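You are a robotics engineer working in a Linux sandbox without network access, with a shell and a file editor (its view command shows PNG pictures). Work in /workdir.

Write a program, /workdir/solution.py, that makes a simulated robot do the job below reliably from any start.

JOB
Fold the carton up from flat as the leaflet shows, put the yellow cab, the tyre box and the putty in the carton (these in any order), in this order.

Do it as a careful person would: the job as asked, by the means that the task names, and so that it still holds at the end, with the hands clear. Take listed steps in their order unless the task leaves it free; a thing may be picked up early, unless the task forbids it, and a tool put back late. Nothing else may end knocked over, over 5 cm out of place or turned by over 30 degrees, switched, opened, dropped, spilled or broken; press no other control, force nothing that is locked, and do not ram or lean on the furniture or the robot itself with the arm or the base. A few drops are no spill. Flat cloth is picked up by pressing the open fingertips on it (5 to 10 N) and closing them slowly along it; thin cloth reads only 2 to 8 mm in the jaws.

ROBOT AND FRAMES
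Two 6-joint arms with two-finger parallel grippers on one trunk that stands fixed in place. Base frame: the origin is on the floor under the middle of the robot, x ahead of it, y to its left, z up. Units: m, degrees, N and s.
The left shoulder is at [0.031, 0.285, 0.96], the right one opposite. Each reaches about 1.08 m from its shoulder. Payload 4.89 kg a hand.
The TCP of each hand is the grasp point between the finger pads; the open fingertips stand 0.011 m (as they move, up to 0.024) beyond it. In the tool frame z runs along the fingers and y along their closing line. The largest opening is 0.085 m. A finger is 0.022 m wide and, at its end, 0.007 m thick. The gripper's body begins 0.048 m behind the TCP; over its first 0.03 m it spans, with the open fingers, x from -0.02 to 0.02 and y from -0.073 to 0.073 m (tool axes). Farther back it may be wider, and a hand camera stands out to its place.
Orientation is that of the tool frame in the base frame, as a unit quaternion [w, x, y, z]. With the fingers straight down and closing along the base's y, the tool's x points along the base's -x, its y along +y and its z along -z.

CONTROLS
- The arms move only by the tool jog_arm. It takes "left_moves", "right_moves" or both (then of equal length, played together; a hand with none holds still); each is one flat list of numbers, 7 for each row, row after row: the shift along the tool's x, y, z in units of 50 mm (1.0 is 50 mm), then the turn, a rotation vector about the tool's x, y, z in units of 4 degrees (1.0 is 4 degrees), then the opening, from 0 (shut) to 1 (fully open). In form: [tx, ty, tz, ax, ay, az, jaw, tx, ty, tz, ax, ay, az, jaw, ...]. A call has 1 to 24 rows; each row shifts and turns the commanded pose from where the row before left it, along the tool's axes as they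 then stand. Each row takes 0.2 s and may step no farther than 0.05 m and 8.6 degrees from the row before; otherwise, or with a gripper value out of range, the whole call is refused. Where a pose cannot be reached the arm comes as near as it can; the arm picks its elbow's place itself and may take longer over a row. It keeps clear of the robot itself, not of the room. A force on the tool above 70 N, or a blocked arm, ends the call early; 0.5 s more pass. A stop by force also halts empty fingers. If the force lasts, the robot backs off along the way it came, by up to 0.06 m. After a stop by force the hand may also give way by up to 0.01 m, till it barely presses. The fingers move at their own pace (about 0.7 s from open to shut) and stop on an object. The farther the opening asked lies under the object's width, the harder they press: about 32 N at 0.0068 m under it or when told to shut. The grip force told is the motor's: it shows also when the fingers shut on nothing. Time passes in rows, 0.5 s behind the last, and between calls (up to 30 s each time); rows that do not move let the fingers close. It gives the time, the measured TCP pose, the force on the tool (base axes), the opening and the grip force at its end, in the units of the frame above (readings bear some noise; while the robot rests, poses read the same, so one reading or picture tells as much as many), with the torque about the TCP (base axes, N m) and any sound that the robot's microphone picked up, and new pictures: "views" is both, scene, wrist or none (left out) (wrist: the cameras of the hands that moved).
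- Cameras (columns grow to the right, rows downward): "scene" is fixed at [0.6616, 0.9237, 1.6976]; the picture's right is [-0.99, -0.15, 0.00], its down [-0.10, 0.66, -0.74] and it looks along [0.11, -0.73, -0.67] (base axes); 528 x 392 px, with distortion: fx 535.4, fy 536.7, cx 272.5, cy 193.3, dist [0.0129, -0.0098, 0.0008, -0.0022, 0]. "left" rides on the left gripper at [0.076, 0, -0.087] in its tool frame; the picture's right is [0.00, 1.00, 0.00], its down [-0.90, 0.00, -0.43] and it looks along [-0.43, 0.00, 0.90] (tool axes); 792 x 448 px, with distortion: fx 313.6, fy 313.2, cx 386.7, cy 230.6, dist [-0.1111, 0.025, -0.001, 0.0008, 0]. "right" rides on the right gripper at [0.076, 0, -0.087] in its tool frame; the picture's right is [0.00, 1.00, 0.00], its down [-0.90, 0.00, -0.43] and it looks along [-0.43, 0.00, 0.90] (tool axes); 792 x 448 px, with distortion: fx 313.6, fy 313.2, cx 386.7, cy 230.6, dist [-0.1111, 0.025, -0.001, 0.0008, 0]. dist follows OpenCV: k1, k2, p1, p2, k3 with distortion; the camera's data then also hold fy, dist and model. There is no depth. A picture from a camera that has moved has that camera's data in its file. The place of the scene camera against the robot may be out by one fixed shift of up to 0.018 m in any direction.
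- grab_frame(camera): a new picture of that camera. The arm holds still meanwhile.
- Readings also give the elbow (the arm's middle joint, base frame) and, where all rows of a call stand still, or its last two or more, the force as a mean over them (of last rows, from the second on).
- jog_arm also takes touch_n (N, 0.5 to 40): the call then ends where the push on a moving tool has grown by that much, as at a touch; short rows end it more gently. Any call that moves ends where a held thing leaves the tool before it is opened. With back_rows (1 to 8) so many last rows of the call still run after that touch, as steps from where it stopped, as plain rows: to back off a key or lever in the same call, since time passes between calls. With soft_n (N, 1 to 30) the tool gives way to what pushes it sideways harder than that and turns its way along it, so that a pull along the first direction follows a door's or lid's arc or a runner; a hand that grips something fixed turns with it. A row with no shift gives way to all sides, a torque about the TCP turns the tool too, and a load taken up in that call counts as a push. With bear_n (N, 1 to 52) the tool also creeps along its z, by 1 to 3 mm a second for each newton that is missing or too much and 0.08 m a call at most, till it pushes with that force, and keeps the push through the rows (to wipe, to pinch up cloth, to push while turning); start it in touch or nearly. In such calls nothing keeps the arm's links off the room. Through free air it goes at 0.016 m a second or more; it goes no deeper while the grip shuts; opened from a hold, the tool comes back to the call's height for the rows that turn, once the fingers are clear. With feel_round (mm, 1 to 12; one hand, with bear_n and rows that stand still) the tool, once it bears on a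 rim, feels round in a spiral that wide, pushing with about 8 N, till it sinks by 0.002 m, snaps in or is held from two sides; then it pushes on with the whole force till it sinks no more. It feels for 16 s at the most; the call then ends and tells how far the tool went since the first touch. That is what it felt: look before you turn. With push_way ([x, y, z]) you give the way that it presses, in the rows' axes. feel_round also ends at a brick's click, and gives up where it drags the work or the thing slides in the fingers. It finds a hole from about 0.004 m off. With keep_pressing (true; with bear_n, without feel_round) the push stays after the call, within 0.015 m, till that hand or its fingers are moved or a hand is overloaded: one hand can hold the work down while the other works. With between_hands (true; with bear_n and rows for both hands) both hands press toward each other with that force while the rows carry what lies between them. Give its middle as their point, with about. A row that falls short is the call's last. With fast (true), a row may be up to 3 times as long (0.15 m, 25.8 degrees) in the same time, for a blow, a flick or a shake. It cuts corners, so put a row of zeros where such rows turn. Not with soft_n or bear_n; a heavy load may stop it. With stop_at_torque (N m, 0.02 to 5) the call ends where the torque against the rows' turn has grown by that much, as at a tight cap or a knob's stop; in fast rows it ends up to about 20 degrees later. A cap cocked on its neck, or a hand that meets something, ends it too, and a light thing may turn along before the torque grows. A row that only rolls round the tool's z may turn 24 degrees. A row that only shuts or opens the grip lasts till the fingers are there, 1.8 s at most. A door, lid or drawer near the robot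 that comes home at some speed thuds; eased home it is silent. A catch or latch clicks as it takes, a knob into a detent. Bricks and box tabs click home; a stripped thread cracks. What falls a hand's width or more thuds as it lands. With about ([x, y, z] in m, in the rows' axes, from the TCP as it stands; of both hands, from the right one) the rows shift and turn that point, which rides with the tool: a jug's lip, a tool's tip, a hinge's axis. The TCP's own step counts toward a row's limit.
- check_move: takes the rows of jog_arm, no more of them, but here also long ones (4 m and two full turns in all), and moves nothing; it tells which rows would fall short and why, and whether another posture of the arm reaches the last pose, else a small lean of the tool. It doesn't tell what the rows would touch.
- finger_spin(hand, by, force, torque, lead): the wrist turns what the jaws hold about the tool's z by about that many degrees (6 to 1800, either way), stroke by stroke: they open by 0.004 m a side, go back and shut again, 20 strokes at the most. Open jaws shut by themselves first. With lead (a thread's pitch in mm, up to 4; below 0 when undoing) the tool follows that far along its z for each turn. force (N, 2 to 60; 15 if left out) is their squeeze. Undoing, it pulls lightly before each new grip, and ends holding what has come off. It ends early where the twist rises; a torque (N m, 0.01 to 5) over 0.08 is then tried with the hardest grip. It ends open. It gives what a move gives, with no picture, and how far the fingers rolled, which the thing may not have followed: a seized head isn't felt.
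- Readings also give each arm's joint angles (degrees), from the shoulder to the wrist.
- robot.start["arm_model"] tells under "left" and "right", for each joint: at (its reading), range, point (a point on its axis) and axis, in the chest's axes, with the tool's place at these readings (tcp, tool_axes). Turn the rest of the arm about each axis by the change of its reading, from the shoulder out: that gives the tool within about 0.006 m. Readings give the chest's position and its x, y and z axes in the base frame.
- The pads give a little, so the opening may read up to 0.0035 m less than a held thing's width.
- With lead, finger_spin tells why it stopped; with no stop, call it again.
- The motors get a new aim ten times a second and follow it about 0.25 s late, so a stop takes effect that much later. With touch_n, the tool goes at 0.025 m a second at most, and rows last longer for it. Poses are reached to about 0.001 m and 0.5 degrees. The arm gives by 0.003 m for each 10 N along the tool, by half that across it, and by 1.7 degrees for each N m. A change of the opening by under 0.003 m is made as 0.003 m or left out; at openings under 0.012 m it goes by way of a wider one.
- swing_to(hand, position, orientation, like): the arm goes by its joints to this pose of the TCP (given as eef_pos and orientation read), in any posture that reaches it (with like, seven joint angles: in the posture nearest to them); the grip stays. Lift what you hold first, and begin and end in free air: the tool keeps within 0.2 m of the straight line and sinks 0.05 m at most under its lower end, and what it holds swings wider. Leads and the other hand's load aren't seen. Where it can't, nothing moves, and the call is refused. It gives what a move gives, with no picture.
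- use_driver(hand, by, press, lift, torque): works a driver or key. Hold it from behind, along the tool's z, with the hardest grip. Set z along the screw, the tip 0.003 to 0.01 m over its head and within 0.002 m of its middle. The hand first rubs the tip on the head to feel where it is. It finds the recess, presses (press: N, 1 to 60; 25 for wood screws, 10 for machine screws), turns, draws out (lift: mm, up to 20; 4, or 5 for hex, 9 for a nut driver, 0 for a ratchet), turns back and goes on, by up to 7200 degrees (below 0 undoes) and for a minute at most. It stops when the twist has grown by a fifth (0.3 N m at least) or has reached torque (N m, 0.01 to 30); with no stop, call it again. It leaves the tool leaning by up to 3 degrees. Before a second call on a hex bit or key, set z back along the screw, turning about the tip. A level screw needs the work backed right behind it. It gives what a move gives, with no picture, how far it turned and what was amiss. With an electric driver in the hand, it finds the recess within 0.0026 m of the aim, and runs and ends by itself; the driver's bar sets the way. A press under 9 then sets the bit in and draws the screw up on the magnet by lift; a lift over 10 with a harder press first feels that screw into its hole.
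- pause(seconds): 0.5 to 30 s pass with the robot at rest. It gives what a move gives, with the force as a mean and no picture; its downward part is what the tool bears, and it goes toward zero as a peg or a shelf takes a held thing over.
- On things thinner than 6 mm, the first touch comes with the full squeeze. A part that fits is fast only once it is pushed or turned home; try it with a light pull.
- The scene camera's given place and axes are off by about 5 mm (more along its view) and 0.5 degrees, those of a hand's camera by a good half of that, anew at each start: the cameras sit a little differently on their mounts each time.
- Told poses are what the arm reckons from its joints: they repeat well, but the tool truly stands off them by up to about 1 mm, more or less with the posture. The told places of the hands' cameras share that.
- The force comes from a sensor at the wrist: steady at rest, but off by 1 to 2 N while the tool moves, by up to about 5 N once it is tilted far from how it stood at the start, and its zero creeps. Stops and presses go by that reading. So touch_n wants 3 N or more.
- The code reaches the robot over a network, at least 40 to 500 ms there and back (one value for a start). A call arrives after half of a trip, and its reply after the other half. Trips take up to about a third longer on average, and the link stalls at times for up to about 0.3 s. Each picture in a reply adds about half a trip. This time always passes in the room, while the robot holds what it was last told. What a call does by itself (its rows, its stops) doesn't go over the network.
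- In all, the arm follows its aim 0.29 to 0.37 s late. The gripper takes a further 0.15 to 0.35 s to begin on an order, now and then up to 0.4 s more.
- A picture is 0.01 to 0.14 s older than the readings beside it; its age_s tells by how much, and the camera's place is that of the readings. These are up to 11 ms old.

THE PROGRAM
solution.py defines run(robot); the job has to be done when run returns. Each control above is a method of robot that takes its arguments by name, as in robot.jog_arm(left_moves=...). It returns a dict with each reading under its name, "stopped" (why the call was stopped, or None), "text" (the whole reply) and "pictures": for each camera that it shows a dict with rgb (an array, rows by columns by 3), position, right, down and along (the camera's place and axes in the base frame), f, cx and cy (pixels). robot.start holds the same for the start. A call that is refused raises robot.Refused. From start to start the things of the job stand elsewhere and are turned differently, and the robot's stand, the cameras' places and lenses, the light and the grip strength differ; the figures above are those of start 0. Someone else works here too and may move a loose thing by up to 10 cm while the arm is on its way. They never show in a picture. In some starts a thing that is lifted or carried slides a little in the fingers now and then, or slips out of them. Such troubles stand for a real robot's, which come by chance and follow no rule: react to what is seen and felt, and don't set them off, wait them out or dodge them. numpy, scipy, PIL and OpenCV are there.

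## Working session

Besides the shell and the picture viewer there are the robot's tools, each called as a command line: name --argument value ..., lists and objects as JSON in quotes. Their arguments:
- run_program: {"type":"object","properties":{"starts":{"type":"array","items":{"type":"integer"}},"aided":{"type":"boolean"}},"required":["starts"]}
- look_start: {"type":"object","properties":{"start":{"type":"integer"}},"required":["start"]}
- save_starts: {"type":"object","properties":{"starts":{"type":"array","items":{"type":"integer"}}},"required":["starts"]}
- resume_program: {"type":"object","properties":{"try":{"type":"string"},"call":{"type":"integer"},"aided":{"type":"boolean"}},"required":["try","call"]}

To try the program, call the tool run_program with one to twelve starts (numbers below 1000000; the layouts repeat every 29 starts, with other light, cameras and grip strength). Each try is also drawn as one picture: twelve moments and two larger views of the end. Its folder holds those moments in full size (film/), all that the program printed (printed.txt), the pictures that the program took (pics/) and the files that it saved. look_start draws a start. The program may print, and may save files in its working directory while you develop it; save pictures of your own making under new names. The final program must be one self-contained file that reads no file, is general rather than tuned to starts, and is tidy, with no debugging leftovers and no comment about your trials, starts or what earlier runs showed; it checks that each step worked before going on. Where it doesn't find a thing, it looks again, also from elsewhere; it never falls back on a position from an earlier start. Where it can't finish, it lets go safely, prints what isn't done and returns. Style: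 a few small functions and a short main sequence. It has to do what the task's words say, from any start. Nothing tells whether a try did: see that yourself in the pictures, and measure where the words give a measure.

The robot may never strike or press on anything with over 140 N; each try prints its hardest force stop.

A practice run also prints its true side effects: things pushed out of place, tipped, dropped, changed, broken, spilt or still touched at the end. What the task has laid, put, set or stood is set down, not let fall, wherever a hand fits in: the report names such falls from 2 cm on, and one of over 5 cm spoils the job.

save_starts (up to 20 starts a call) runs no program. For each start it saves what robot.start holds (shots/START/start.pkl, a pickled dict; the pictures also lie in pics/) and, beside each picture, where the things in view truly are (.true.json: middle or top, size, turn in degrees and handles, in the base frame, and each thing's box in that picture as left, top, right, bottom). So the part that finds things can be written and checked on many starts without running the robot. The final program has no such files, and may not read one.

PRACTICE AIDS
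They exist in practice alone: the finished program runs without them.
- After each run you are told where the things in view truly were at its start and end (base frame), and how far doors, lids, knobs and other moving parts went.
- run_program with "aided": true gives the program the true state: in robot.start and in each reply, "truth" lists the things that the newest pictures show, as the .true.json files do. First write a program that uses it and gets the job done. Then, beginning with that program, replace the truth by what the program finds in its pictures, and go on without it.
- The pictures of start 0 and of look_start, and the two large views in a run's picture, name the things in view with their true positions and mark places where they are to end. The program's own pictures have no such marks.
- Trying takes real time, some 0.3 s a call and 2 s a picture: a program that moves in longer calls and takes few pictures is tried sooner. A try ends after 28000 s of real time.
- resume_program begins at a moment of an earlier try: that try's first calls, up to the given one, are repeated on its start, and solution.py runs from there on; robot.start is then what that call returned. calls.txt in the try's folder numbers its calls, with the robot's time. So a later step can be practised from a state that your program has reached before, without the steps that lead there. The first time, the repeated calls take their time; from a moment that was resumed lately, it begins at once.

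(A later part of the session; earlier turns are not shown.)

run_program --starts '[10,12,22,28]' --aided true

```text
start 10: the program ran to its end; ended at 746 s after 363 calls; force stops 0; side effects: none; picture: runs/034_start10/film.png
truly, at the start (base frame, m): carton middle [0.814, 0.167, 0.741], turned 94.0 degrees; yellow cab middle [1.016, 0.0, 0.767], turned 86.0 degrees; carton inside top [0.81, 0.167, 0.743], turned 94.0 degrees; tyre box middle [0.879, -0.135, 0.758], turned -117.0 degrees; putty middle [0.992, -0.267, 0.759], turned -104.0 degrees; carton right back ear middle [0.708, 0.295, 0.741], turned to 0.0 degrees (shut 90.0, open 0.0); carton back wall middle [0.716, 0.161, 0.741], turned to -0.0 degrees (shut 90.0, open 0.0); carton right outer wall middle [0.805, 0.307, 0.741], turned to 0.0 degrees (shut 90.0, open 0.0); carton right wall top middle [0.802, 0.342, 0.741], turned to 0.0 degrees (shut 90.0, open 0.0); carton right inner wall middle [0.8, 0.376, 0.741], turned to 0.0 degrees (shut 90.0, open 0.0); carton left back ear middle [0.726, 0.026, 0.741], turned to 0.0 degrees (shut 90.0, open 0.0); carton right front ear middle [0.902, 0.308, 0.741], turned to 0.0 degrees (shut 90.0, open 0.0); carton front wall middle [0.912, 0.173, 0.741], turned to 0.0 degrees (shut 90.0, open 0.0); carton left outer wall middle [0.823, 0.027, 0.741], turned to 0.0 degrees (shut 90.0, open 0.0); carton left wall top middle [0.825, -0.007, 0.741], turned to 0.0 degrees (shut 90.0, open 0.0); carton left front ear middle [0.919, 0.039, 0.741], turned to 0.0 degrees (shut 90.0, open 0.0)
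truly, at the end (base frame, m): carton middle [0.788, 0.012, 0.741], turned 92.0 degrees; yellow cab middle [0.789, -0.043, 0.77], turned 91.0 degrees; carton inside top [0.784, 0.012, 0.743], turned 92.0 degrees; tyre box middle [0.792, 0.029, 0.761], turned 0.0 degrees; putty middle [0.786, 0.083, 0.762], turned -14.0 degrees; carton left wall top middle [0.791, -0.093, 0.804], turned to 92.6 degrees (shut 90.0, open 0.0); carton left inner wall middle [0.791, -0.089, 0.773], turned to 86.7 degrees (shut 90.0, open 0.0); carton left outer wall middle [0.791, -0.096, 0.773], turned to 89.6 degrees (shut 90.0, open 0.0); carton left back ear middle [0.754, -0.094, 0.772], turned to 89.6 degrees (shut 90.0, open 0.0); carton left front ear middle [0.828, -0.092, 0.772], turned to 89.6 degrees (shut 90.0, open 0.0); carton back wall middle [0.721, 0.01, 0.773], turned to 89.4 degrees (shut 90.0, open 0.0); carton front wall middle [0.855, 0.014, 0.773], turned to 89.3 degrees (shut 90.0, open 0.0); carton right wall top middle [0.785, 0.117, 0.804], turned to 90.8 degrees (shut 90.0, open 0.0); carton right inner wall middle [0.785, 0.114, 0.773], turned to 88.5 degrees (shut 90.0, open 0.0); carton right outer wall middle [0.785, 0.121, 0.773], turned to 89.6 degrees (shut 90.0, open 0.0); carton right back ear middle [0.748, 0.116, 0.772], turned to 89.6 degrees (shut 90.0, open 0.0)
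truly, parts that move: carton right back ear turns from 90 (shut) to 0 (open) degrees: 0 at the start, -0.1 to 141 on the way, 89.6 at the end; carton back wall turns from 90 (shut) to 0 (open) degrees: -0 at the start, -0 to 132.8 on the way, 89.4 at the end; carton right outer wall turns from 90 (shut) to 0 (open) degrees: 0 at the start, 0 to 89.9 on the way, 89.6 at the end; carton right wall top turns from 90 (shut) to 0 (open) degrees: 0 at the start, 0 to 98.3 on the way, 90.8 at the end; carton right inner wall turns from 90 (shut) to 0 (open) degrees: 0 at the start, 0 to 108.7 on the way, 88.5 at the end; carton left back ear turns from 90 (shut) to 0 (open) degrees: 0 at the start, -0.1 to 146.2 on the way, 89.6 at the end; carton right front ear turns from 90 (shut) to 0 (open) degrees: 0 at the start, 0 to 138.1 on the way, 89.6 at the end; carton front wall turns from 90 (shut) to 0 (open) degrees: 0 at the start, 0 to 133.7 on the way, 89.3 at the end

start 12: the program ran to its end; ended at 130 s after 83 calls; force stops 0; side effects: none; picture: runs/034_start12/film.png
truly, at the start (base frame, m): carton middle [0.772, 0.31, 0.741], turned 42.0 degrees; yellow cab middle [0.786, -0.036, 0.767], turned 54.0 degrees; carton inside top [0.769, 0.313, 0.743], turned 42.0 degrees; tyre box middle [0.92, -0.025, 0.758], turned 53.0 degrees; putty middle [0.794, -0.225, 0.759], turned 25.0 degrees; carton left back ear middle [0.607, 0.291, 0.741], turned to 0.0 degrees (shut 90.0, open 0.0); carton left outer wall middle [0.668, 0.216, 0.741], turned to 0.0 degrees (shut 90.0, open 0.0); carton left wall top middle [0.642, 0.193, 0.741], turned to 0.0 degrees (shut 90.0, open 0.0); carton left inner wall middle [0.617, 0.17, 0.741],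 turned to 0.0 degrees (shut 90.0, open 0.0); carton back wall middle [0.706, 0.383, 0.741], turned to 0.0 degrees (shut 90.0, open 0.0); carton left front ear middle [0.737, 0.148, 0.741], turned to 0.0 degrees (shut 90.0, open 0.0); carton front wall middle [0.838, 0.237, 0.741], turned to 0.0 degrees (shut 90.0, open 0.0); carton right back ear middle [0.807, 0.472, 0.741], turned to 0.0 degrees (shut 90.0, open 0.0); carton right outer wall middle [0.876, 0.404, 0.741], turned to 0.0 degrees (shut 90.0, open 0.0); carton right wall top middle [0.902, 0.427, 0.741], turned to 0.0 degrees (shut 90.0, open 0.0)
truly, at the end (base frame, m): carton middle [0.646, 0.212, 0.742], turned 89.0 degrees; yellow cab middle [0.786, -0.036, 0.767], turned 54.0 degrees; carton inside top [0.642, 0.212, 0.743], turned 89.0 degrees; tyre box middle [0.92, -0.025, 0.758], turned 53.0 degrees; putty middle [0.794, -0.225, 0.759], turned 25.0 degrees; carton left outer wall middle [0.644, 0.072, 0.741], turned to -0.0 degrees (shut 90.0, open 0.0); carton right outer wall middle [0.647, 0.352, 0.741], turned to -0.0 degrees (shut 90.0, open 0.0); carton left wall top middle [0.644, 0.037, 0.742], turned to 0.1 degrees (shut 90.0, open 0.0); carton right wall top middle [0.648, 0.387, 0.742], turned to 0.1 degrees (shut 90.0, open 0.0); carton left inner wall middle [0.644, 0.003, 0.742], turned to -0.0 degrees (shut 90.0, open 0.0); carton right inner wall middle [0.648, 0.421, 0.742], turned to -0.0 degrees (shut 90.0, open 0.0); carton right back ear middle [0.551, 0.348, 0.742], turned to 0.0 degrees (shut 90.0, open 0.0); carton left back ear middle [0.548, 0.078, 0.742], turned to 0.0 degrees (shut 90.0, open 0.0); carton left front ear middle [0.741, 0.076, 0.742], turned to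 0.0 degrees (shut 90.0, open 0.0); carton right front ear middle [0.744, 0.346, 0.742], turned to 0.0 degrees (shut 90.0, open 0.0); carton back wall middle [0.548, 0.213, 0.742], turned to 0.0 degrees (shut 90.0, open 0.0)
truly, parts that move: carton left back ear turns from 90 (shut) to 0 (open) degrees: 0 at the start, 0 to 0 on the way, 0 at the end; carton left outer wall turns from 90 (shut) to 0 (open) degrees: 0 at the start, 0 to 0 on the way, -0 at the end; carton left wall top turns from 90 (shut) to 0 (open) degrees: 0 at the start, 0 to 0.1 on the way, 0.1 at the end; carton left inner wall turns from 90 (shut) to 0 (open) degrees: 0 at the start, 0 to 0 on the way, -0 at the end; carton back wall turns from 90 (shut) to 0 (open) degrees: 0 at the start, 0 to 0 on the way, 0 at the end; carton left front ear turns from 90 (shut) to 0 (open) degrees: 0 at the start, 0 to 0 on the way, 0 at the end; carton front wall turns from 90 (shut) to 0 (open) degrees: 0 at the start, 0 to 0 on the way, 0 at the end; carton right back ear turns from 90 (shut) to 0 (open) degrees: 0 at the start, 0 to 0 on the way, 0 at the end

start 22: the program ran to its end; ended at 923 s after 403 calls; force stops 0; side effects: yellow cab was let fall 3 cm into its place; picture: runs/034_start22/film.png
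truly, at the start (base frame, m): carton middle [0.827, 0.233, 0.741], turned -114.0 degrees; yellow cab middle [0.947, -0.025, 0.767], turned 165.0 degrees; carton inside top [0.831, 0.232, 0.743], turned -114.0 degrees; tyre box middle [1.017, -0.137, 0.758], turned -20.0 degrees; putty middle [0.726, -0.087, 0.759], turned 126.0 degrees; carton right front ear middle [0.684, 0.149, 0.741], turned to 0.0 degrees (shut 90.0, open 0.0); carton front wall middle [0.737, 0.273, 0.741], turned to 0.0 degrees (shut 90.0, open 0.0); carton right outer wall middle [0.771, 0.105, 0.741], turned to 0.0 degrees (shut 90.0, open 0.0); carton right wall top middle [0.757, 0.073, 0.741], turned to 0.0 degrees (shut 90.0, open 0.0); carton right inner wall middle [0.743, 0.042, 0.741], turned to 0.0 degrees (shut 90.0, open 0.0); carton left front ear middle [0.793, 0.396, 0.741], turned to 0.0 degrees (shut 90.0, open 0.0); carton left outer wall middle [0.883, 0.361, 0.741], turned to 0.0 degrees (shut 90.0, open 0.0); carton right back ear middle [0.861, 0.071, 0.741], turned to 0.0 degrees (shut 90.0, open 0.0); carton back wall middle [0.917, 0.194, 0.741], turned to 0.0 degrees (shut 90.0, open 0.0); carton left wall top middle [0.897, 0.393, 0.741], turned to 0.0 degrees (shut 90.0, open 0.0)
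truly, at the end (base frame, m): carton middle [0.737, 0.095, 0.741], turned -89.0 degrees; yellow cab middle [0.824, -0.087, 0.767], turned -155.0 degrees; carton inside top [0.741, 0.095, 0.743], turned -89.0 degrees; tyre box middle [0.74, 0.092, 0.761], turned -1.0 degrees; putty middle [0.733, -0.122, 0.759], turned 120.0 degrees; carton right wall top middle [0.739, -0.01, 0.805], turned to 89.5 degrees (shut 90.0, open 0.0); carton right inner wall middle [0.739, -0.007, 0.774], turned to 89.8 degrees (shut 90.0, open 0.0); carton right outer wall middle [0.739, -0.014, 0.773], turned to 89.6 degrees (shut 90.0, open 0.0); carton right front ear middle [0.702, -0.011, 0.772], turned to 89.6 degrees (shut 90.0, open 0.0); carton right back ear middle [0.776, -0.01, 0.772], turned to 89.6 degrees (shut 90.0, open 0.0); carton front wall middle [0.67, 0.094, 0.773], turned to 89.4 degrees (shut 90.0, open 0.0); carton back wall middle [0.804, 0.096, 0.773], turned to 89.3 degrees (shut 90.0, open 0.0); carton left wall top middle [0.736, 0.2, 0.804], turned to 91.6 degrees (shut 90.0, open 0.0); carton left inner wall middle [0.736, 0.196, 0.773], turned to 87.7 degrees (shut 90.0, open 0.0); carton left outer wall middle [0.736, 0.203, 0.773], turned to 89.6 degrees (shut 90.0, open 0.0); carton left front ear middle [0.699, 0.199, 0.772], turned to 89.6 degrees (shut 90.0, open 0.0)
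truly, parts that move: carton right front ear turns from 90 (shut) to 0 (open) degrees: 0 at the start, -0.1 to 144.2 on the way, 89.6 at the end; carton front wall turns from 90 (shut) to 0 (open) degrees: 0 at the start, 0 to 131.5 on the way, 89.4 at the end; carton right outer wall turns from 90 (shut) to 0 (open) degrees: 0 at the start, 0 to 95.7 on the way, 89.6 at the end; carton right wall top turns from 90 (shut) to 0 (open) degrees: 0 at the start, 0 to 98.9 on the way, 89.5 at the end; carton right inner wall turns from 90 (shut) to 0 (open) degrees: 0 at the start, 0 to 108.3 on the way, 89.8 at the end; carton left front ear turns from 90 (shut) to 0 (open) degrees: 0 at the start, -0.1 to 142.2 on the way, 89.6 at the end; carton left outer wall turns from 90 (shut) to 0 (open) degrees: 0 at the start, 0 to 89.9 on the way, 89.6 at the end; carton right back ear turns from 90 (shut) to 0 (open) degrees: 0 at the start, -1.8 to 141.6 on the way, 89.6 at the end

start 28: the program ran to its end; ended at 656 s after 327 calls; force stops 0; side effects: none; picture: runs/034_start28/film.png
truly, at the start (base frame, m): carton middle [0.864, 0.237, 0.741], turned 78.0 degrees; yellow cab middle [0.601, 0.102, 0.767], turned 83.0 degrees; carton inside top [0.86, 0.238, 0.743], turned 78.0 degrees; tyre box middle [0.688, -0.162, 0.758], turned -132.0 degrees; putty middle [0.657, 0.014, 0.759], turned 161.0 degrees; carton right back ear middle [0.797, 0.389, 0.741], turned to 0.0 degrees (shut 90.0, open 0.0); carton back wall middle [0.768, 0.257, 0.741], turned to 0.0 degrees (shut 90.0, open 0.0); carton right outer wall middle [0.893, 0.374, 0.741], turned to 0.0 degrees (shut 90.0, open 0.0); carton right wall top middle [0.9, 0.408,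 0.741], turned to 0.0 degrees (shut 90.0, open 0.0); carton right inner wall middle [0.907, 0.442, 0.741], turned to 0.0 degrees (shut 90.0, open 0.0); carton left back ear middle [0.742, 0.125, 0.741], turned to 0.0 degrees (shut 90.0, open 0.0)
truly, at the end (base frame, m): carton middle [0.632, 0.163, 0.741], turned 48.0 degrees; yellow cab middle [0.594, 0.123, 0.77], turned 49.0 degrees; carton inside top [0.629, 0.166, 0.743], turned 48.0 degrees; tyre box middle [0.645, 0.172, 0.761], turned 140.0 degrees; putty middle [0.679, 0.216, 0.762], turned -168.0 degrees; carton left wall top middle [0.563, 0.085, 0.804], turned to 92.4 degrees (shut 90.0, open 0.0); carton left inner wall middle [0.565, 0.088, 0.773], turned to 86.9 degrees (shut 90.0, open 0.0); carton left outer wall middle [0.56, 0.082, 0.773], turned to 89.6 degrees (shut 90.0, open 0.0); carton left back ear middle [0.535, 0.109, 0.772], turned to 89.6 degrees (shut 90.0, open 0.0); carton left front ear middle [0.59, 0.06, 0.772], turned to 89.6 degrees (shut 90.0, open 0.0); carton back wall middle [0.582, 0.208, 0.773], turned to 89.4 degrees (shut 90.0, open 0.0); carton front wall middle [0.682, 0.119, 0.773], turned to 89.2 degrees (shut 90.0, open 0.0); carton right wall top middle [0.702, 0.242, 0.804], turned to 91.2 degrees (shut 90.0, open 0.0); carton right inner wall middle [0.7, 0.239, 0.773], turned to 88.2 degrees (shut 90.0, open 0.0); carton right outer wall middle [0.704, 0.245, 0.773], turned to 89.6 degrees (shut 90.0, open 0.0); carton right back ear middle [0.675, 0.267, 0.772], turned to 89.6 degrees (shut 90.0, open 0.0)
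truly, parts that move: carton right back ear turns from 90 (shut) to 0 (open) degrees: 0 at the start, -0.1 to 145.1 on the way, 89.6 at the end; carton back wall turns from 90 (shut) to 0 (open) degrees: 0 at the start, 0 to 132 on the way, 89.4 at the end; carton right outer wall turns from 90 (shut) to 0 (open) degrees: 0 at the start, 0 to 89.7 on the way, 89.6 at the end; carton right wall top turns from 90 (shut) to 0 (open) degrees: 0 at the start, 0 to 98.3 on the way, 91.2 at the end; carton right inner wall turns from 90 (shut) to 0 (open) degrees: 0 at the start, 0 to 99.8 on the way, 88.2 at the end; carton left back ear turns from 90 (shut) to 0 (open) degrees: 0 at the start, -0.1 to 145.9 on the way, 89.6 at the end; carton left outer wall turns from 90 (shut) to 0 (open) degrees: 0 at the start, 0 to 96.3 on the way, 89.6 at the end; carton left wall top turns from 90 (shut) to 0 (open) degrees: 0 at the start, 0 to 99.3 on the way, 92.4 at the end
```

```bash
cd /workdir/runs; echo == 12; tail -14 034_start12/log.txt | cut -c1-200; echo == 22; grep -E "seen|grip|above|down|TROUBLE|STUCK|STOP|heard|edge" 034_start22/log.txt | cut -c1-190 | awk 'NR<=200' | tail -75
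```

```text
== 12
[27] t=44.3 seen putty (791.6,-225.5,47.5) h38 d1.5 err [-2.4  0.6] 0 tilt 0
[29] t=46.1 seen putty (791.5,-225.4,-46.2) h38 d1.3 err [-2.4  0.7] 0 tilt 0
[31] t=48.9 seen tyre box (917.9,-27.7,54.8) h36 d1.5 err [-3.4  0. ] 2 tilt 0
[33] t=50.6 seen tyre box (918.4,-27.8,54.6) h36 d1.4 err [-3.2 -0.5] 2 tilt 0
[35] t=54.8 look left (772.5,310.0,-47.6) err (0.3,0.4,0.4)
[44] t=72.0 look left (692.2,222.4,-20.9) err (0.1,0.5,0.1)
[52] t=85.2 look left (666.5,214.8,-9.4) err (0.5,-0.1,0.1)
[60] t=97.4 look left (654.8,213.2,-4.2) err (-0.2,0.2,0.3)
[68] t=109.1 look left (649.8,212.5,-2.1) err (0.8,0.6,0.3)
[76] t=120.4 look left (647.2,212.3,-0.9) err (0.1,0.3,0.4)
STUCK the carton does not slide to its place
run:1161 < fold_carton:804 < bring:597
[83] stuck: tip [ -3.6 142.5  95.8] F [ 0.7 -0.2  1.3] w 0.0 g 17.8 C(646.0,212.0,-0.6) 
[83] stuck: tip [   0.1 -143.5   95.3] F [ 1.3  0.2 -0.6] w 0.0 g 20.2 C(646.0,212.0,-0.6) 
== 22
[282] grip: tip [ 173.7 -278.9   14. ] F [ 0.5 -0.2  0.3] w 46.1 g 20.1 tyre box in hand [-2.3 -0.4 17.8] tilt 0 
[284] above: tip [-0.5 -2.1 95.8] F [ 0.8 -0.7 -0.2] w 46.1 g 20.3 tyre box in hand [-2.5 -0.9 17.6] tilt 0 
   [285] STOP stopped in row 24 (right hand): the force on the tool changed by as much as was asked; the commanded pose now 
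[285] down: tip [ 0.6 -2.  16.7] F [ 0.3 -0.2  0.9] w 45.6 g 19.4 tyre box in hand [-2.4 -1.  17.6] tilt 0 
[292] t=684.7 seen yellow cab (873.7,-61.5,-156.7) h54 d2.0 err [ 3.7 -2.2] -1 tilt 0
[294] t=687.1 seen yellow cab (873.4,-61.7,-156.3) h54 d1.8 err [ 4.1 -2.2] -0 tilt 0
[297] grip: tip [ 133.4 -158.7   28.7] F [ 0.1 -0.3  1.2] w 58.0 g 18.8 yellow cab in hand [-4.6 -0.2 21.2] tilt 0 
[299] above: tip [ -0.2 -70.1 111.8] F [ 0.7 -0.7 -0.5] w 58.0 g 18.5 yellow cab in hand [-4.1 -0.3 21.3] tilt 0 
   [300] STOP stopped in row 6 (right hand): the force on the tool changed by as much as was asked; the commanded pose now l
[300] down: tip [ -1.  -70.9  94.2] F [ 0.3 -0.2 -0.5] w 58.0 g 18.7 yellow cab in hand [-3.9  0.  20.7] tilt 1 
[301] above: tip [ -0.3 -63.3 111.7] F [ 0.3 -0.7 -0.7] w 58.0 g 19.2 yellow cab in hand [-4.3 -0.4 21.2] tilt 1 
   [302] STOP stopped in row 11 (right hand): the force on the tool changed by as much as was asked; the commanded pose now 
[302] down: tip [ -0.6 -64.   68.4] F [ 0.4 -0.3 -0.6] w 58.0 g 18.7 yellow cab in hand [-4.   0.3 20.9] tilt 0 
[303] above: tip [ -0.5 -77.4 111.3] F [ 0.5  0.1 -0.7] w 58.0 g 18.0 yellow cab in hand [-4.4  0.6 20.8] tilt 0 
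   [304] STOP stopped in row 5 (right hand): the force on the tool changed by as much as was asked; the commanded pose now l
[304] down: tip [ -0.4 -77.8  94.5] F [0.5 0.3 1.3] w 58.0 g 19.1 yellow cab in hand [-3.8  0.6 21. ] tilt 0 
[305] above: tip [ 133.4 -159.1  109.2] F [-0.1 -0.1 -0.2] w 58.0 g 18.4 yellow cab in hand [-4.4 -0.6 20.7] tilt 1 
   [307] STOP stopped in row 2 (right hand): the force on the tool changed by as much as was asked; the commanded pose now l
[307] down: tip [ 135.1 -158.3   28.5] F [ 0.6 -0.4  0.6] w 58.0 g 18.7 yellow cab in hand [-3.9 -0.2 21. ] tilt 0 
[314] t=732.2 seen yellow cab (874.3,-60.1,23.8) h54 d2.0 err [ 3.4 -1.4] -0 tilt 0
[316] t=734.6 seen yellow cab (873.7,-60.1,23.6) h54 d1.8 err [ 3.9 -1.6] -0 tilt 0
[319] grip: tip [ 133.7 -157.7   28.8] F [ 0.6 -0.5  0.3] w 58.0 g 18.6 yellow cab in hand [-5.2 -0.4 21.3] tilt 0 
[321] above: tip [ -1.  -69.3 111.7] F [ 0.5 -0.5 -0.6] w 58.0 g 18.4 yellow cab in hand [-5.4 -0.1 21.2] tilt 0 
   [322] STOP stopped in row 11 (right hand): the force on the tool changed by as much as was asked; the commanded pose now 
[322] down: tip [  0.4 -68.7  67.6] F [ 0.7 -0.3 -0.8] w 58.0 g 18.7 yellow cab in hand [-5.6  0.3 21.1] tilt 1 
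[323] above: tip [ -1.  -62.5 111.8] F [-0.  -0.4 -0.7] w 58.0 g 18.0 yellow cab in hand [-5.5 -0.2 21.3] tilt 1 
   [324] STOP stopped in row 11 (right hand): the force on the tool changed by as much as was asked; the commanded pose now 
[324] down: tip [ -0.5 -61.8  67. ] F [ 0.4 -0.5  0.1] w 58.0 g 19.0 yellow cab in hand [-4.8  0.3 21.5] tilt 1 
[325] above: tip [ -0.7 -75.6 111. ] F [ 0.5 -0.1 -0.6] w 58.0 g 18.4 yellow cab in hand [-5.6  0.3 20.5] tilt 1 
   [326] STOP stopped in row 5 (right hand): the force on the tool changed by as much as was asked; the commanded pose now l
[326] down: tip [  0.1 -76.   94.8] F [ 0.1 -0.   0.7] w 58.0 g 18.4 yellow cab in hand [-5.   0.2 20.3] tilt 1 
[327] above: tip [ 134.3 -156.5  109.6] F [ 0.5 -0.2 -0.6] w 58.0 g 18.7 yellow cab in hand [-4.7 -0.4 21.1] tilt 1 
   [328] STOP stopped in row 24 (right hand): the force on the tool changed by as much as was asked; the commanded pose now 
[328] down: tip [ 134.5 -157.9   28.9] F [ 0.6 -0.5  0.8] w 58.0 g 18.5 yellow cab in hand [-5.5 -0.3 21.4] tilt 1 
[335] t=780.0 seen yellow cab (874.7,-59.0,-156.2) h54 d2.0 err [ 4.  -1.7] -0 tilt 0
[337] t=782.3 seen yellow cab (874.5,-59.6,24.2) h54 d1.8 err [ 4.4 -1.3] 0 tilt 0
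[340] grip: tip [ 136.1 -156.4   29.5] F [-0.  -0.4  0.7] w 58.0 g 18.2 yellow cab in hand [-2.9  0.2 22. ] tilt 0 
[342] above: tip [  0.3 -51.2 111.7] F [ 1.  -0.7 -1. ] w 58.0 g 18.3 yellow cab in hand [-3.2 -0.  22.2] tilt 0 
   [343] STOP stopped in row 11 (right hand): the force on the tool changed by as much as was asked; the commanded pose now 
[343] down: tip [ -0.4 -53.5  68.5] F [ 0.4 -0.5 -0.4] w 58.0 g 18.3 yellow cab in hand [-2.5  0.4 22. ] tilt 0 
[344] above: tip [ -1.2 -45.5 111.6] F [ 0.5 -0.6 -0.6] w 58.0 g 18.5 yellow cab in hand [-2.5  0.4 22.1] tilt 0 
   [345] STOP stopped in row 11 (right hand): the force on the tool changed by as much as was asked; the commanded pose now 
[345] down: tip [ -0.4 -45.5  68.2] F [ 0.5 -0.5 -1. ] w 58.0 g 18.9 yellow cab in hand [-3.5  0.2 21.7] tilt 0 
[346] above: tip [ -1.7 -60.1 111.1] F [ 0.4 -0.2 -0.5] w 58.0 g 19.1 yellow cab in hand [-3.1  0.1 21.6] tilt 1 
   [347] STOP stopped in row 11 (right hand): the force on the tool changed by as much as was asked; the commanded pose now 
[347] down: tip [  0.3 -59.5  68.1] F [ 0.7 -0.8  0.8] w 58.0 g 18.6 yellow cab in hand [-2.5  0.1 21.6] tilt 0 
[348] above: tip [ 134.1 -157.3  108.5] F [ 0.4 -0.4 -0.7] w 58.0 g 18.8 yellow cab in hand [-2.9  0.1 22. ] tilt 1 
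   [349] STOP stopped in row 24 (right hand): the force on the tool changed by as much as was asked; the commanded pose now 
[349] down: tip [ 135.6 -156.3   29.4] F [ 0.7 -0.2  0.6] w 58.0 g 18.4 yellow cab in hand [-3.4 -0.1 21.9] tilt 0 
[356] t=828.6 seen yellow cab (874.0,-58.5,24.1) h54 d2.0 err [ 3.9 -1.2] 0 tilt 0
[358] t=831.0 seen yellow cab (873.6,-58.8,-155.6) h54 d1.8 err [ 4.3 -1.1] 0 tilt 0
[361] grip: tip [ 134.2 -155.    27.9] F [ 0.6 -0.6  0.4] w 53.2 g 0.0 
[362] grip: tip [ 134.2 -155.    27.3] F [ 0.5 -0.3  0.5] w 50.4 g 0.1 
[362] TROUBLE the fingers close on nothing: tip [ 134.2 -155.    27.3] F [ 0.5 -0.3  0.5] w 50.4 g 0.1 
[369] t=851.9 seen yellow cab (814.0,-88.9,25.4) h54 d2.0 err [ 2.6 -1.4] 0 tilt 0
[371] t=854.4 seen yellow cab (813.1,-89.3,-154.7) h54 d1.9 err [ 3.7 -1.4] 0 tilt 0
[374] grip: tip [  73.  -184.2   29.2] F [ 0.4 -0.3  0. ] w 58.0 g 19.1 yellow cab in hand [-2.6 -0.  21.7] tilt 0 
[376] above: tip [ -1.  -52.  112.2] F [ 1.2 -0.4 -0.9] w 58.0 g 19.1 yellow cab in hand [-3.  -0.3 21.7] tilt 0 
   [377] STOP stopped in row 11 (right hand): the force on the tool changed by as much as was asked; the commanded pose now 
[377] down: tip [ -1.  -52.8  67.6] F [ 0.4 -0.2  0.4] w 58.0 g 18.8 yellow cab in hand [-2.8 -0.3 21.1] tilt 1 
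[378] above: tip [ -1.3 -45.1 111.6] F [ 0.6 -0.7 -0.8] w 58.0 g 18.8 yellow cab in hand [-3.1  0.3 22.1] tilt 1 
   [379] STOP stopped in row 11 (right hand): the force on the tool changed by as much as was asked; the commanded pose now 
[379] down: tip [  0.  -46.   67.9] F [ 0.6 -0.8 -0.4] w 58.0 g 18.3 yellow cab in hand [-3.   0.6 21.4] tilt 1 
[380] above: tip [ -1.5 -59.6 111.6] F [ 0.7 -0.  -0.6] w 58.0 g 18.7 yellow cab in hand [-2.6  0.3 21.1] tilt 1 
   [381] STOP stopped in row 11 (right hand): the force on the tool changed by as much as was asked; the commanded pose now 
[381] down: tip [ -0.4 -59.5  67.1] F [ 0.5 -0.7 -0.6] w 58.0 g 18.4 yellow cab in hand [-3.5  0.4 21.6] tilt 1 
[382] above: tip [  72.3 -185.6  108.9] F [ 0.4 -0.1 -0.7] w 58.0 g 18.5 yellow cab in hand [-3.3  0.1 21.4] tilt 2 
   [383] STOP stopped in row 24 (right hand): the force on the tool changed by as much as was asked; the commanded pose now 
[383] down: tip [  73.9 -185.    29.7] F [0.6 0.2 0.3] w 58.0 g 18.5 yellow cab in hand [-2.5 -0.2 21.2] tilt 1 
[390] t=900.6 seen yellow cab (812.8,-88.0,25.5) h54 d2.0 err [ 3.8 -1.8] 0 tilt 0
[392] t=903.0 seen yellow cab (812.7,-88.2,-154.9) h54 d1.8 err [ 4.  -1.6] 0 tilt 0
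[395] grip: tip [  72.6 -184.4   29. ] F [ 0.4 -0.8  0.4] w 58.0 g 18.8 yellow cab in hand [-3.9 -0.4 21.5] tilt 0 
   [396] STOP stopped in row 3 (right hand): the held thing left the tool; the commanded pose is now the measured one
[396] TROUBLE stopped in row 3 (right hand): the held thing left the tool; the commanded pose is now the measured one: tip [  72.1 -184.6   67.8] F [ 0.5 -0.6 -0.3] w 53.2 g 0.0 yellow cab i
STUCK the yellow cab does not go into the carton
```

```bash
cd /workdir/runs; grep -E "look" 034_start22/log.txt | tail -12; echo; grep -E "look|walls|ears|heard|TROUBLE|down|^(tyre|yel|put)" 034_start10/log.txt | cut -c1-170; echo; grep -E "look|TROUBLE|down|^(tyre|yel|put)" 034_start28/log.txt | cut -c1-150| tail -22;  grep -h "^edge" 034_start*/log.txt | cut -c1-230
```

```text
[192] t=431.5 look left (699.1,215.0,-1.0) err (-0.9,-0.0,-0.2)
[194] t=433.9 look left (699.0,215.1,-1.0) err (-1.0,0.1,-0.2)
[231] t=541.5 look right (699.2,217.4,-0.3) err (-0.8,2.4,0.3)
[265] t=626.1 look right (701.0,218.8,-0.7) err (-1.0,0.8,0.1)
[274] t=647.4 look right (737.1,77.4,0.8) err (-0.2,-17.6,0.0)
[290] t=681.7 look right (736.7,77.8,0.9) err (-0.5,-17.2,0.1)
[312] t=729.2 look right (736.7,79.5,0.9) err (-0.5,-15.5,0.1)
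[333] t=776.9 look right (736.0,95.8,1.1) err (-1.0,0.8,0.2)
[354] t=825.5 look right (735.9,95.7,1.0) err (-1.1,0.7,0.2)
[367] t=848.8 look right (736.0,96.0,1.1) err (-1.0,1.0,0.2)
[388] t=897.8 look right (736.3,95.7,1.0) err (-0.7,0.8,0.2)
[401] t=921.0 look right (736.3,96.0,1.0) err (-0.7,1.0,0.2)

[31] down: tip [  46.7 -322.3   13.9] F [-0.7  0.2  0.7] w 46.1 g 12.8 tyre box in hand [-0.9  0.2 17.7] tilt 0 
[48] down: tip [  17.1 -460.8   29.1] F [ 2.5  1.5 -1. ] w 74.9 g 18.0 yellow cab in hand [-4.6  0.4 21.9] tilt 0 
[62] t=112.6 look left (813.0,167.4,4.0) err (-0.9,0.5,0.2)
[70] t=126.2 look left (751.2,159.9,1.2) err (-0.8,0.9,0.3)
[78] t=137.4 look left (745.1,158.7,0.4) err (-0.9,0.7,0.4)
[90] t=164.8 look right (748.3,159.5,0.8) err (0.3,1.5,0.1)
[90] walls {-1: 0, 1: 0}: tip [ -1.7 259.5 170.8] F [-0.  -0.2 -0.1] w 0.0 g 19.6 C(748.0,158.0,0.6) wB=24 wF=1
[103] t=195.8 look right (749.5,159.8,0.2) err (0.5,1.8,0.2)
[103] walls {-1: np.int64(76), 1: 0}: tip [ -4.2 260.8 169.6] F [-0.5  0.2 -0.3] w 0.0 g 19.5 C(749.0,158.0,0.0) wB=24 wF=77
[115] t=224.8 look right (749.7,159.7,0.3) err (-0.3,1.7,0.2)
[115] walls {-1: np.int64(76), 1: np.int64(78)}: tip [  1.  261.  170.4] F [0.2 0.8 0.1] w 0.0 g 19.5 C(750.0,158.0,0.2) wB=77 wF=77
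[117] t=226.3 look right (749.6,159.9,0.3) err (-0.4,1.9,0.1)
[117] ears [25.5, 1.5]: tip [ -1.1 262.1 170.4] F [0.1 0.2 0.2] w 0.0 g 19.2 C(750.0,158.0,0.2) wB=77 wF=77
[134] t=271.0 look right (750.5,160.0,0.1) err (0.5,2.0,0.2)
[134] ears [85.5, 84.0]: tip [ -2.1 261.9 169.3] F [-0.3 -0.  -0.3] w 0.0 g 19.1 C(750.0,158.0,-0.2) eLB=80 eLF=82 wB=73 wF=71
[136] t=273.8 look left (749.5,158.9,0.2) err (-0.5,0.9,0.3)
[136] ears [1.5, 1.5]: tip [   0.9 -258.8  170.7] F [-0.5  0.2 -0.6] w 0.0 g 18.7 C(750.0,158.0,-0.2) eLB=80 eLF=82 wB=73 wF=71
[153] t=320.3 look left (750.4,158.7,0.3) err (-0.6,-0.3,0.2)
[153] ears [90.0, 87.0]: tip [  -1.  -259.7  169.9] F [-0.8 -0.5 -0.9] w 0.0 g 18.8 C(751.0,159.0,0.2) eLB=80 eLF=82 eRB=84 eRF=85 wB=71 wF=69
[155] t=321.9 look left (750.2,159.1,0.4) err (-0.8,0.1,0.2)
[170] walls in: tip [ -2.3 107.6  60.6] F [-0.1  0.2  5.9] w 53.6 g 0.9 C(752.0,159.0,0.0) R1=91 R2=45 R3=32 eLB=80 eLF=82 eRB=93 eRF=95 wB=85 wF=86
   [186] heard: click, click
[192] t=414.1 look right (751.2,160.1,0.2) err (0.2,2.1,-0.0)
   [220] heard: click, click
[226] t=487.5 look right (751.8,161.8,0.2) err (-0.2,1.8,-0.0)
[235] t=506.1 look right (787.5,29.7,1.6) err (0.5,1.7,0.2)
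[244] t=522.3 look right (788.0,13.2,1.5) err (0.1,1.2,-0.2)
[252] TROUBLE the fingers close on nothing: tip [  91.4 -167.4   14.2] F [-0.2  0.   2. ] w 69.6 g 11.7 tyre box in hand [ 2.5  0.7 12.7] tilt 0 
[267] TROUBLE the fingers close on nothing: tip [  91.2 -161.4   14. ] F [-1.2 -0.6  4.6] w 69.1 g 11.6 tyre box in hand [-3.5 -0.2 12.7] tilt 0 
[282] TROUBLE the fingers close on nothing: tip [  91.9 -160.6   13.7] F [-0.2 -0.2  0.6] w 69.1 g 12.0 tyre box in hand [-3.4  0.2 12.4] tilt 0 
[296] down: tip [ -37.3 -403.7   14.2] F [ 0.3  0.1 -0.3] w 69.1 g 12.0 tyre box in hand [ 0.6 -0.3 12.9] tilt 0 
[307] TROUBLE the fingers close on nothing: tip [ -37.9 -400.    13.5] F [ 0.1 -0.   0.2] w 45.6 g 11.9 tyre box in hand [-4.1 -0.1 17.4] tilt 0 
[312] t=643.0 look right (788.2,13.4,1.4) err (0.3,1.4,-0.2)
[324] down: tip [ 0.2 17.6 17. ] F [-0.4 -0.1  0.7] w 46.1 g 13.0 tyre box in hand [-4.3 -0.7 17.8] tilt 0 
[329] t=675.1 look right (787.7,13.2,1.4) err (-0.2,1.3,-0.2)
[341] down: tip [ -0.4 -52.2  31.5] F [-0.2  1.2  1. ] w 57.9 g 18.8 yellow cab in hand [ 2.8  0.2 21.1] tilt 0 
[346] t=712.5 look right (787.9,13.3,1.6) err (-0.1,1.4,-0.1)
[358] down: tip [ 0.4 70.2 20.5] F [-0.8 -0.2  0.3] w 41.9 g 17.6 tyre box in hand [52.6 -4.3 13.6] tilt 0 putty in hand [-1.  -0.7 21. ] tilt 0 
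[363] t=745.6 look right (788.2,13.6,1.5) err (0.2,1.6,-0.2)
tyre box (4.5,16.9,-1.7) 0.761 0
yellow cab (-0.6,-55.0,89.3) 0.77 0
putty (0.1,71.0,-15.7) 0.762 0

[106] t=186.6 look right (629.2,210.3,-43.7) err (-1.5,0.4,0.1)
[120] t=217.6 look right (630.4,210.7,-44.1) err (-1.6,0.8,0.2)
[132] t=246.2 look right (630.4,211.9,-43.8) err (-1.7,-0.5,0.1)
[134] t=247.9 look right (630.2,211.7,-43.8) err (-1.8,-0.7,0.1)
[151] t=293.4 look right (630.3,211.9,-43.8) err (-1.9,-0.5,0.2)
[153] t=296.2 look left (631.5,210.9,-44.1) err (-0.3,-0.4,-0.1)
[170] t=341.9 look left (632.4,211.0,-44.1) err (0.3,0.2,-0.2)
[172] t=344.6 look left (632.2,211.1,-44.1) err (0.1,0.2,-0.1)
[212] t=432.2 look right (632.5,210.6,-43.7) err (-0.8,0.1,0.1)
[247] t=510.3 look right (632.4,210.8,-43.9) err (-1.7,-0.5,-0.3)
[256] t=527.7 look right (631.1,163.3,-42.5) err (-0.9,-0.3,-1.1)
[277] down: tip [-0.1 15.3 16.4] F [1.2 0.6 1. ] w 46.0 g 14.7 tyre box in hand [-3.9  0.1 17.2] tilt 0 
[282] t=568.1 look right (630.9,164.3,-41.7) err (-1.7,0.3,-0.3)
[292] down: tip [ -1.8 -53.8  32. ] F [0.9 0.3 0.8] w 58.0 g 25.9 yellow cab in hand [ 1.4  0.2 21.5] tilt 1 
[297] t=598.4 look right (631.0,164.4,-41.8) err (-1.7,0.4,-0.4)
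[307] TROUBLE stopped in row 4 (right hand): the held thing left the tool; the commanded pose is now the measured one: tip [ 138.  -100.7   99.3] F [ 
[312] t=624.2 look right (630.6,164.3,-41.8) err (-1.9,0.1,-0.4)
[322] down: tip [-0.5 68.7 20.1] F [0.9 0.3 0.8] w 43.2 g 20.4 tyre box in hand [53.4 -4.7 21.4] tilt 0 putty in hand [-2.1 -0.7 20.3] tilt 1 
[327] t=655.6 look right (630.6,163.9,-41.9) err (-1.7,-0.2,-0.5)
tyre box (3.8,15.3,-178.6) 0.761 0
yellow cab (-2.0,-55.1,90.4) 0.77 0
putty (0.2,70.8,-126.6) 0.762 0
edge (700.6,168.4,0.2) right -452.49791340902766 fold (742.6,158.6,0.2) pack (788.2,8.8,0.2) {'left': array([ 1.7,  1.6, -3.3, -0. , -0. , -0. ]), 'right': array([-0.9, -1.2,  4.4,  0.1,  0.1, -0. ])}
edge (601.7,310.6,0.3) right -353.36401015516753 fold (644.2,210.8,0.3) pack (689.5,131.0,0.3) {'left': array([ 0.2,  0.3, -3.6,  0.2,  0.3,  0.1]), 'right': array([-1.2,  1.9,  1.5,  0.2,  0.4,  0. ])}
edge (651.2,234.6,-0.0) right -403.56666780479776 fold (693.2,214.5,-0.0) pack (738.1,74.5,-0.0) {'left': array([-2.3,  1.1,  2.2,  0. ,  0.1,  0.1]), 'right': array([-0.4,  0. ,  4.7, -0.2,  0.2, -0. ])}
edge (728.5,372.6,-45.2) right -191.45389453937696 fold (626.9,212.4,-45.2) pack (630.3,152.3,-45.2) {'left': array([ 0.8,  1.3, -1.2, -0.1, -0. , -0. ]), 'right': array([-0.9,  0.7, -0.6,  0.3,  0.2, -0.2])}
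```

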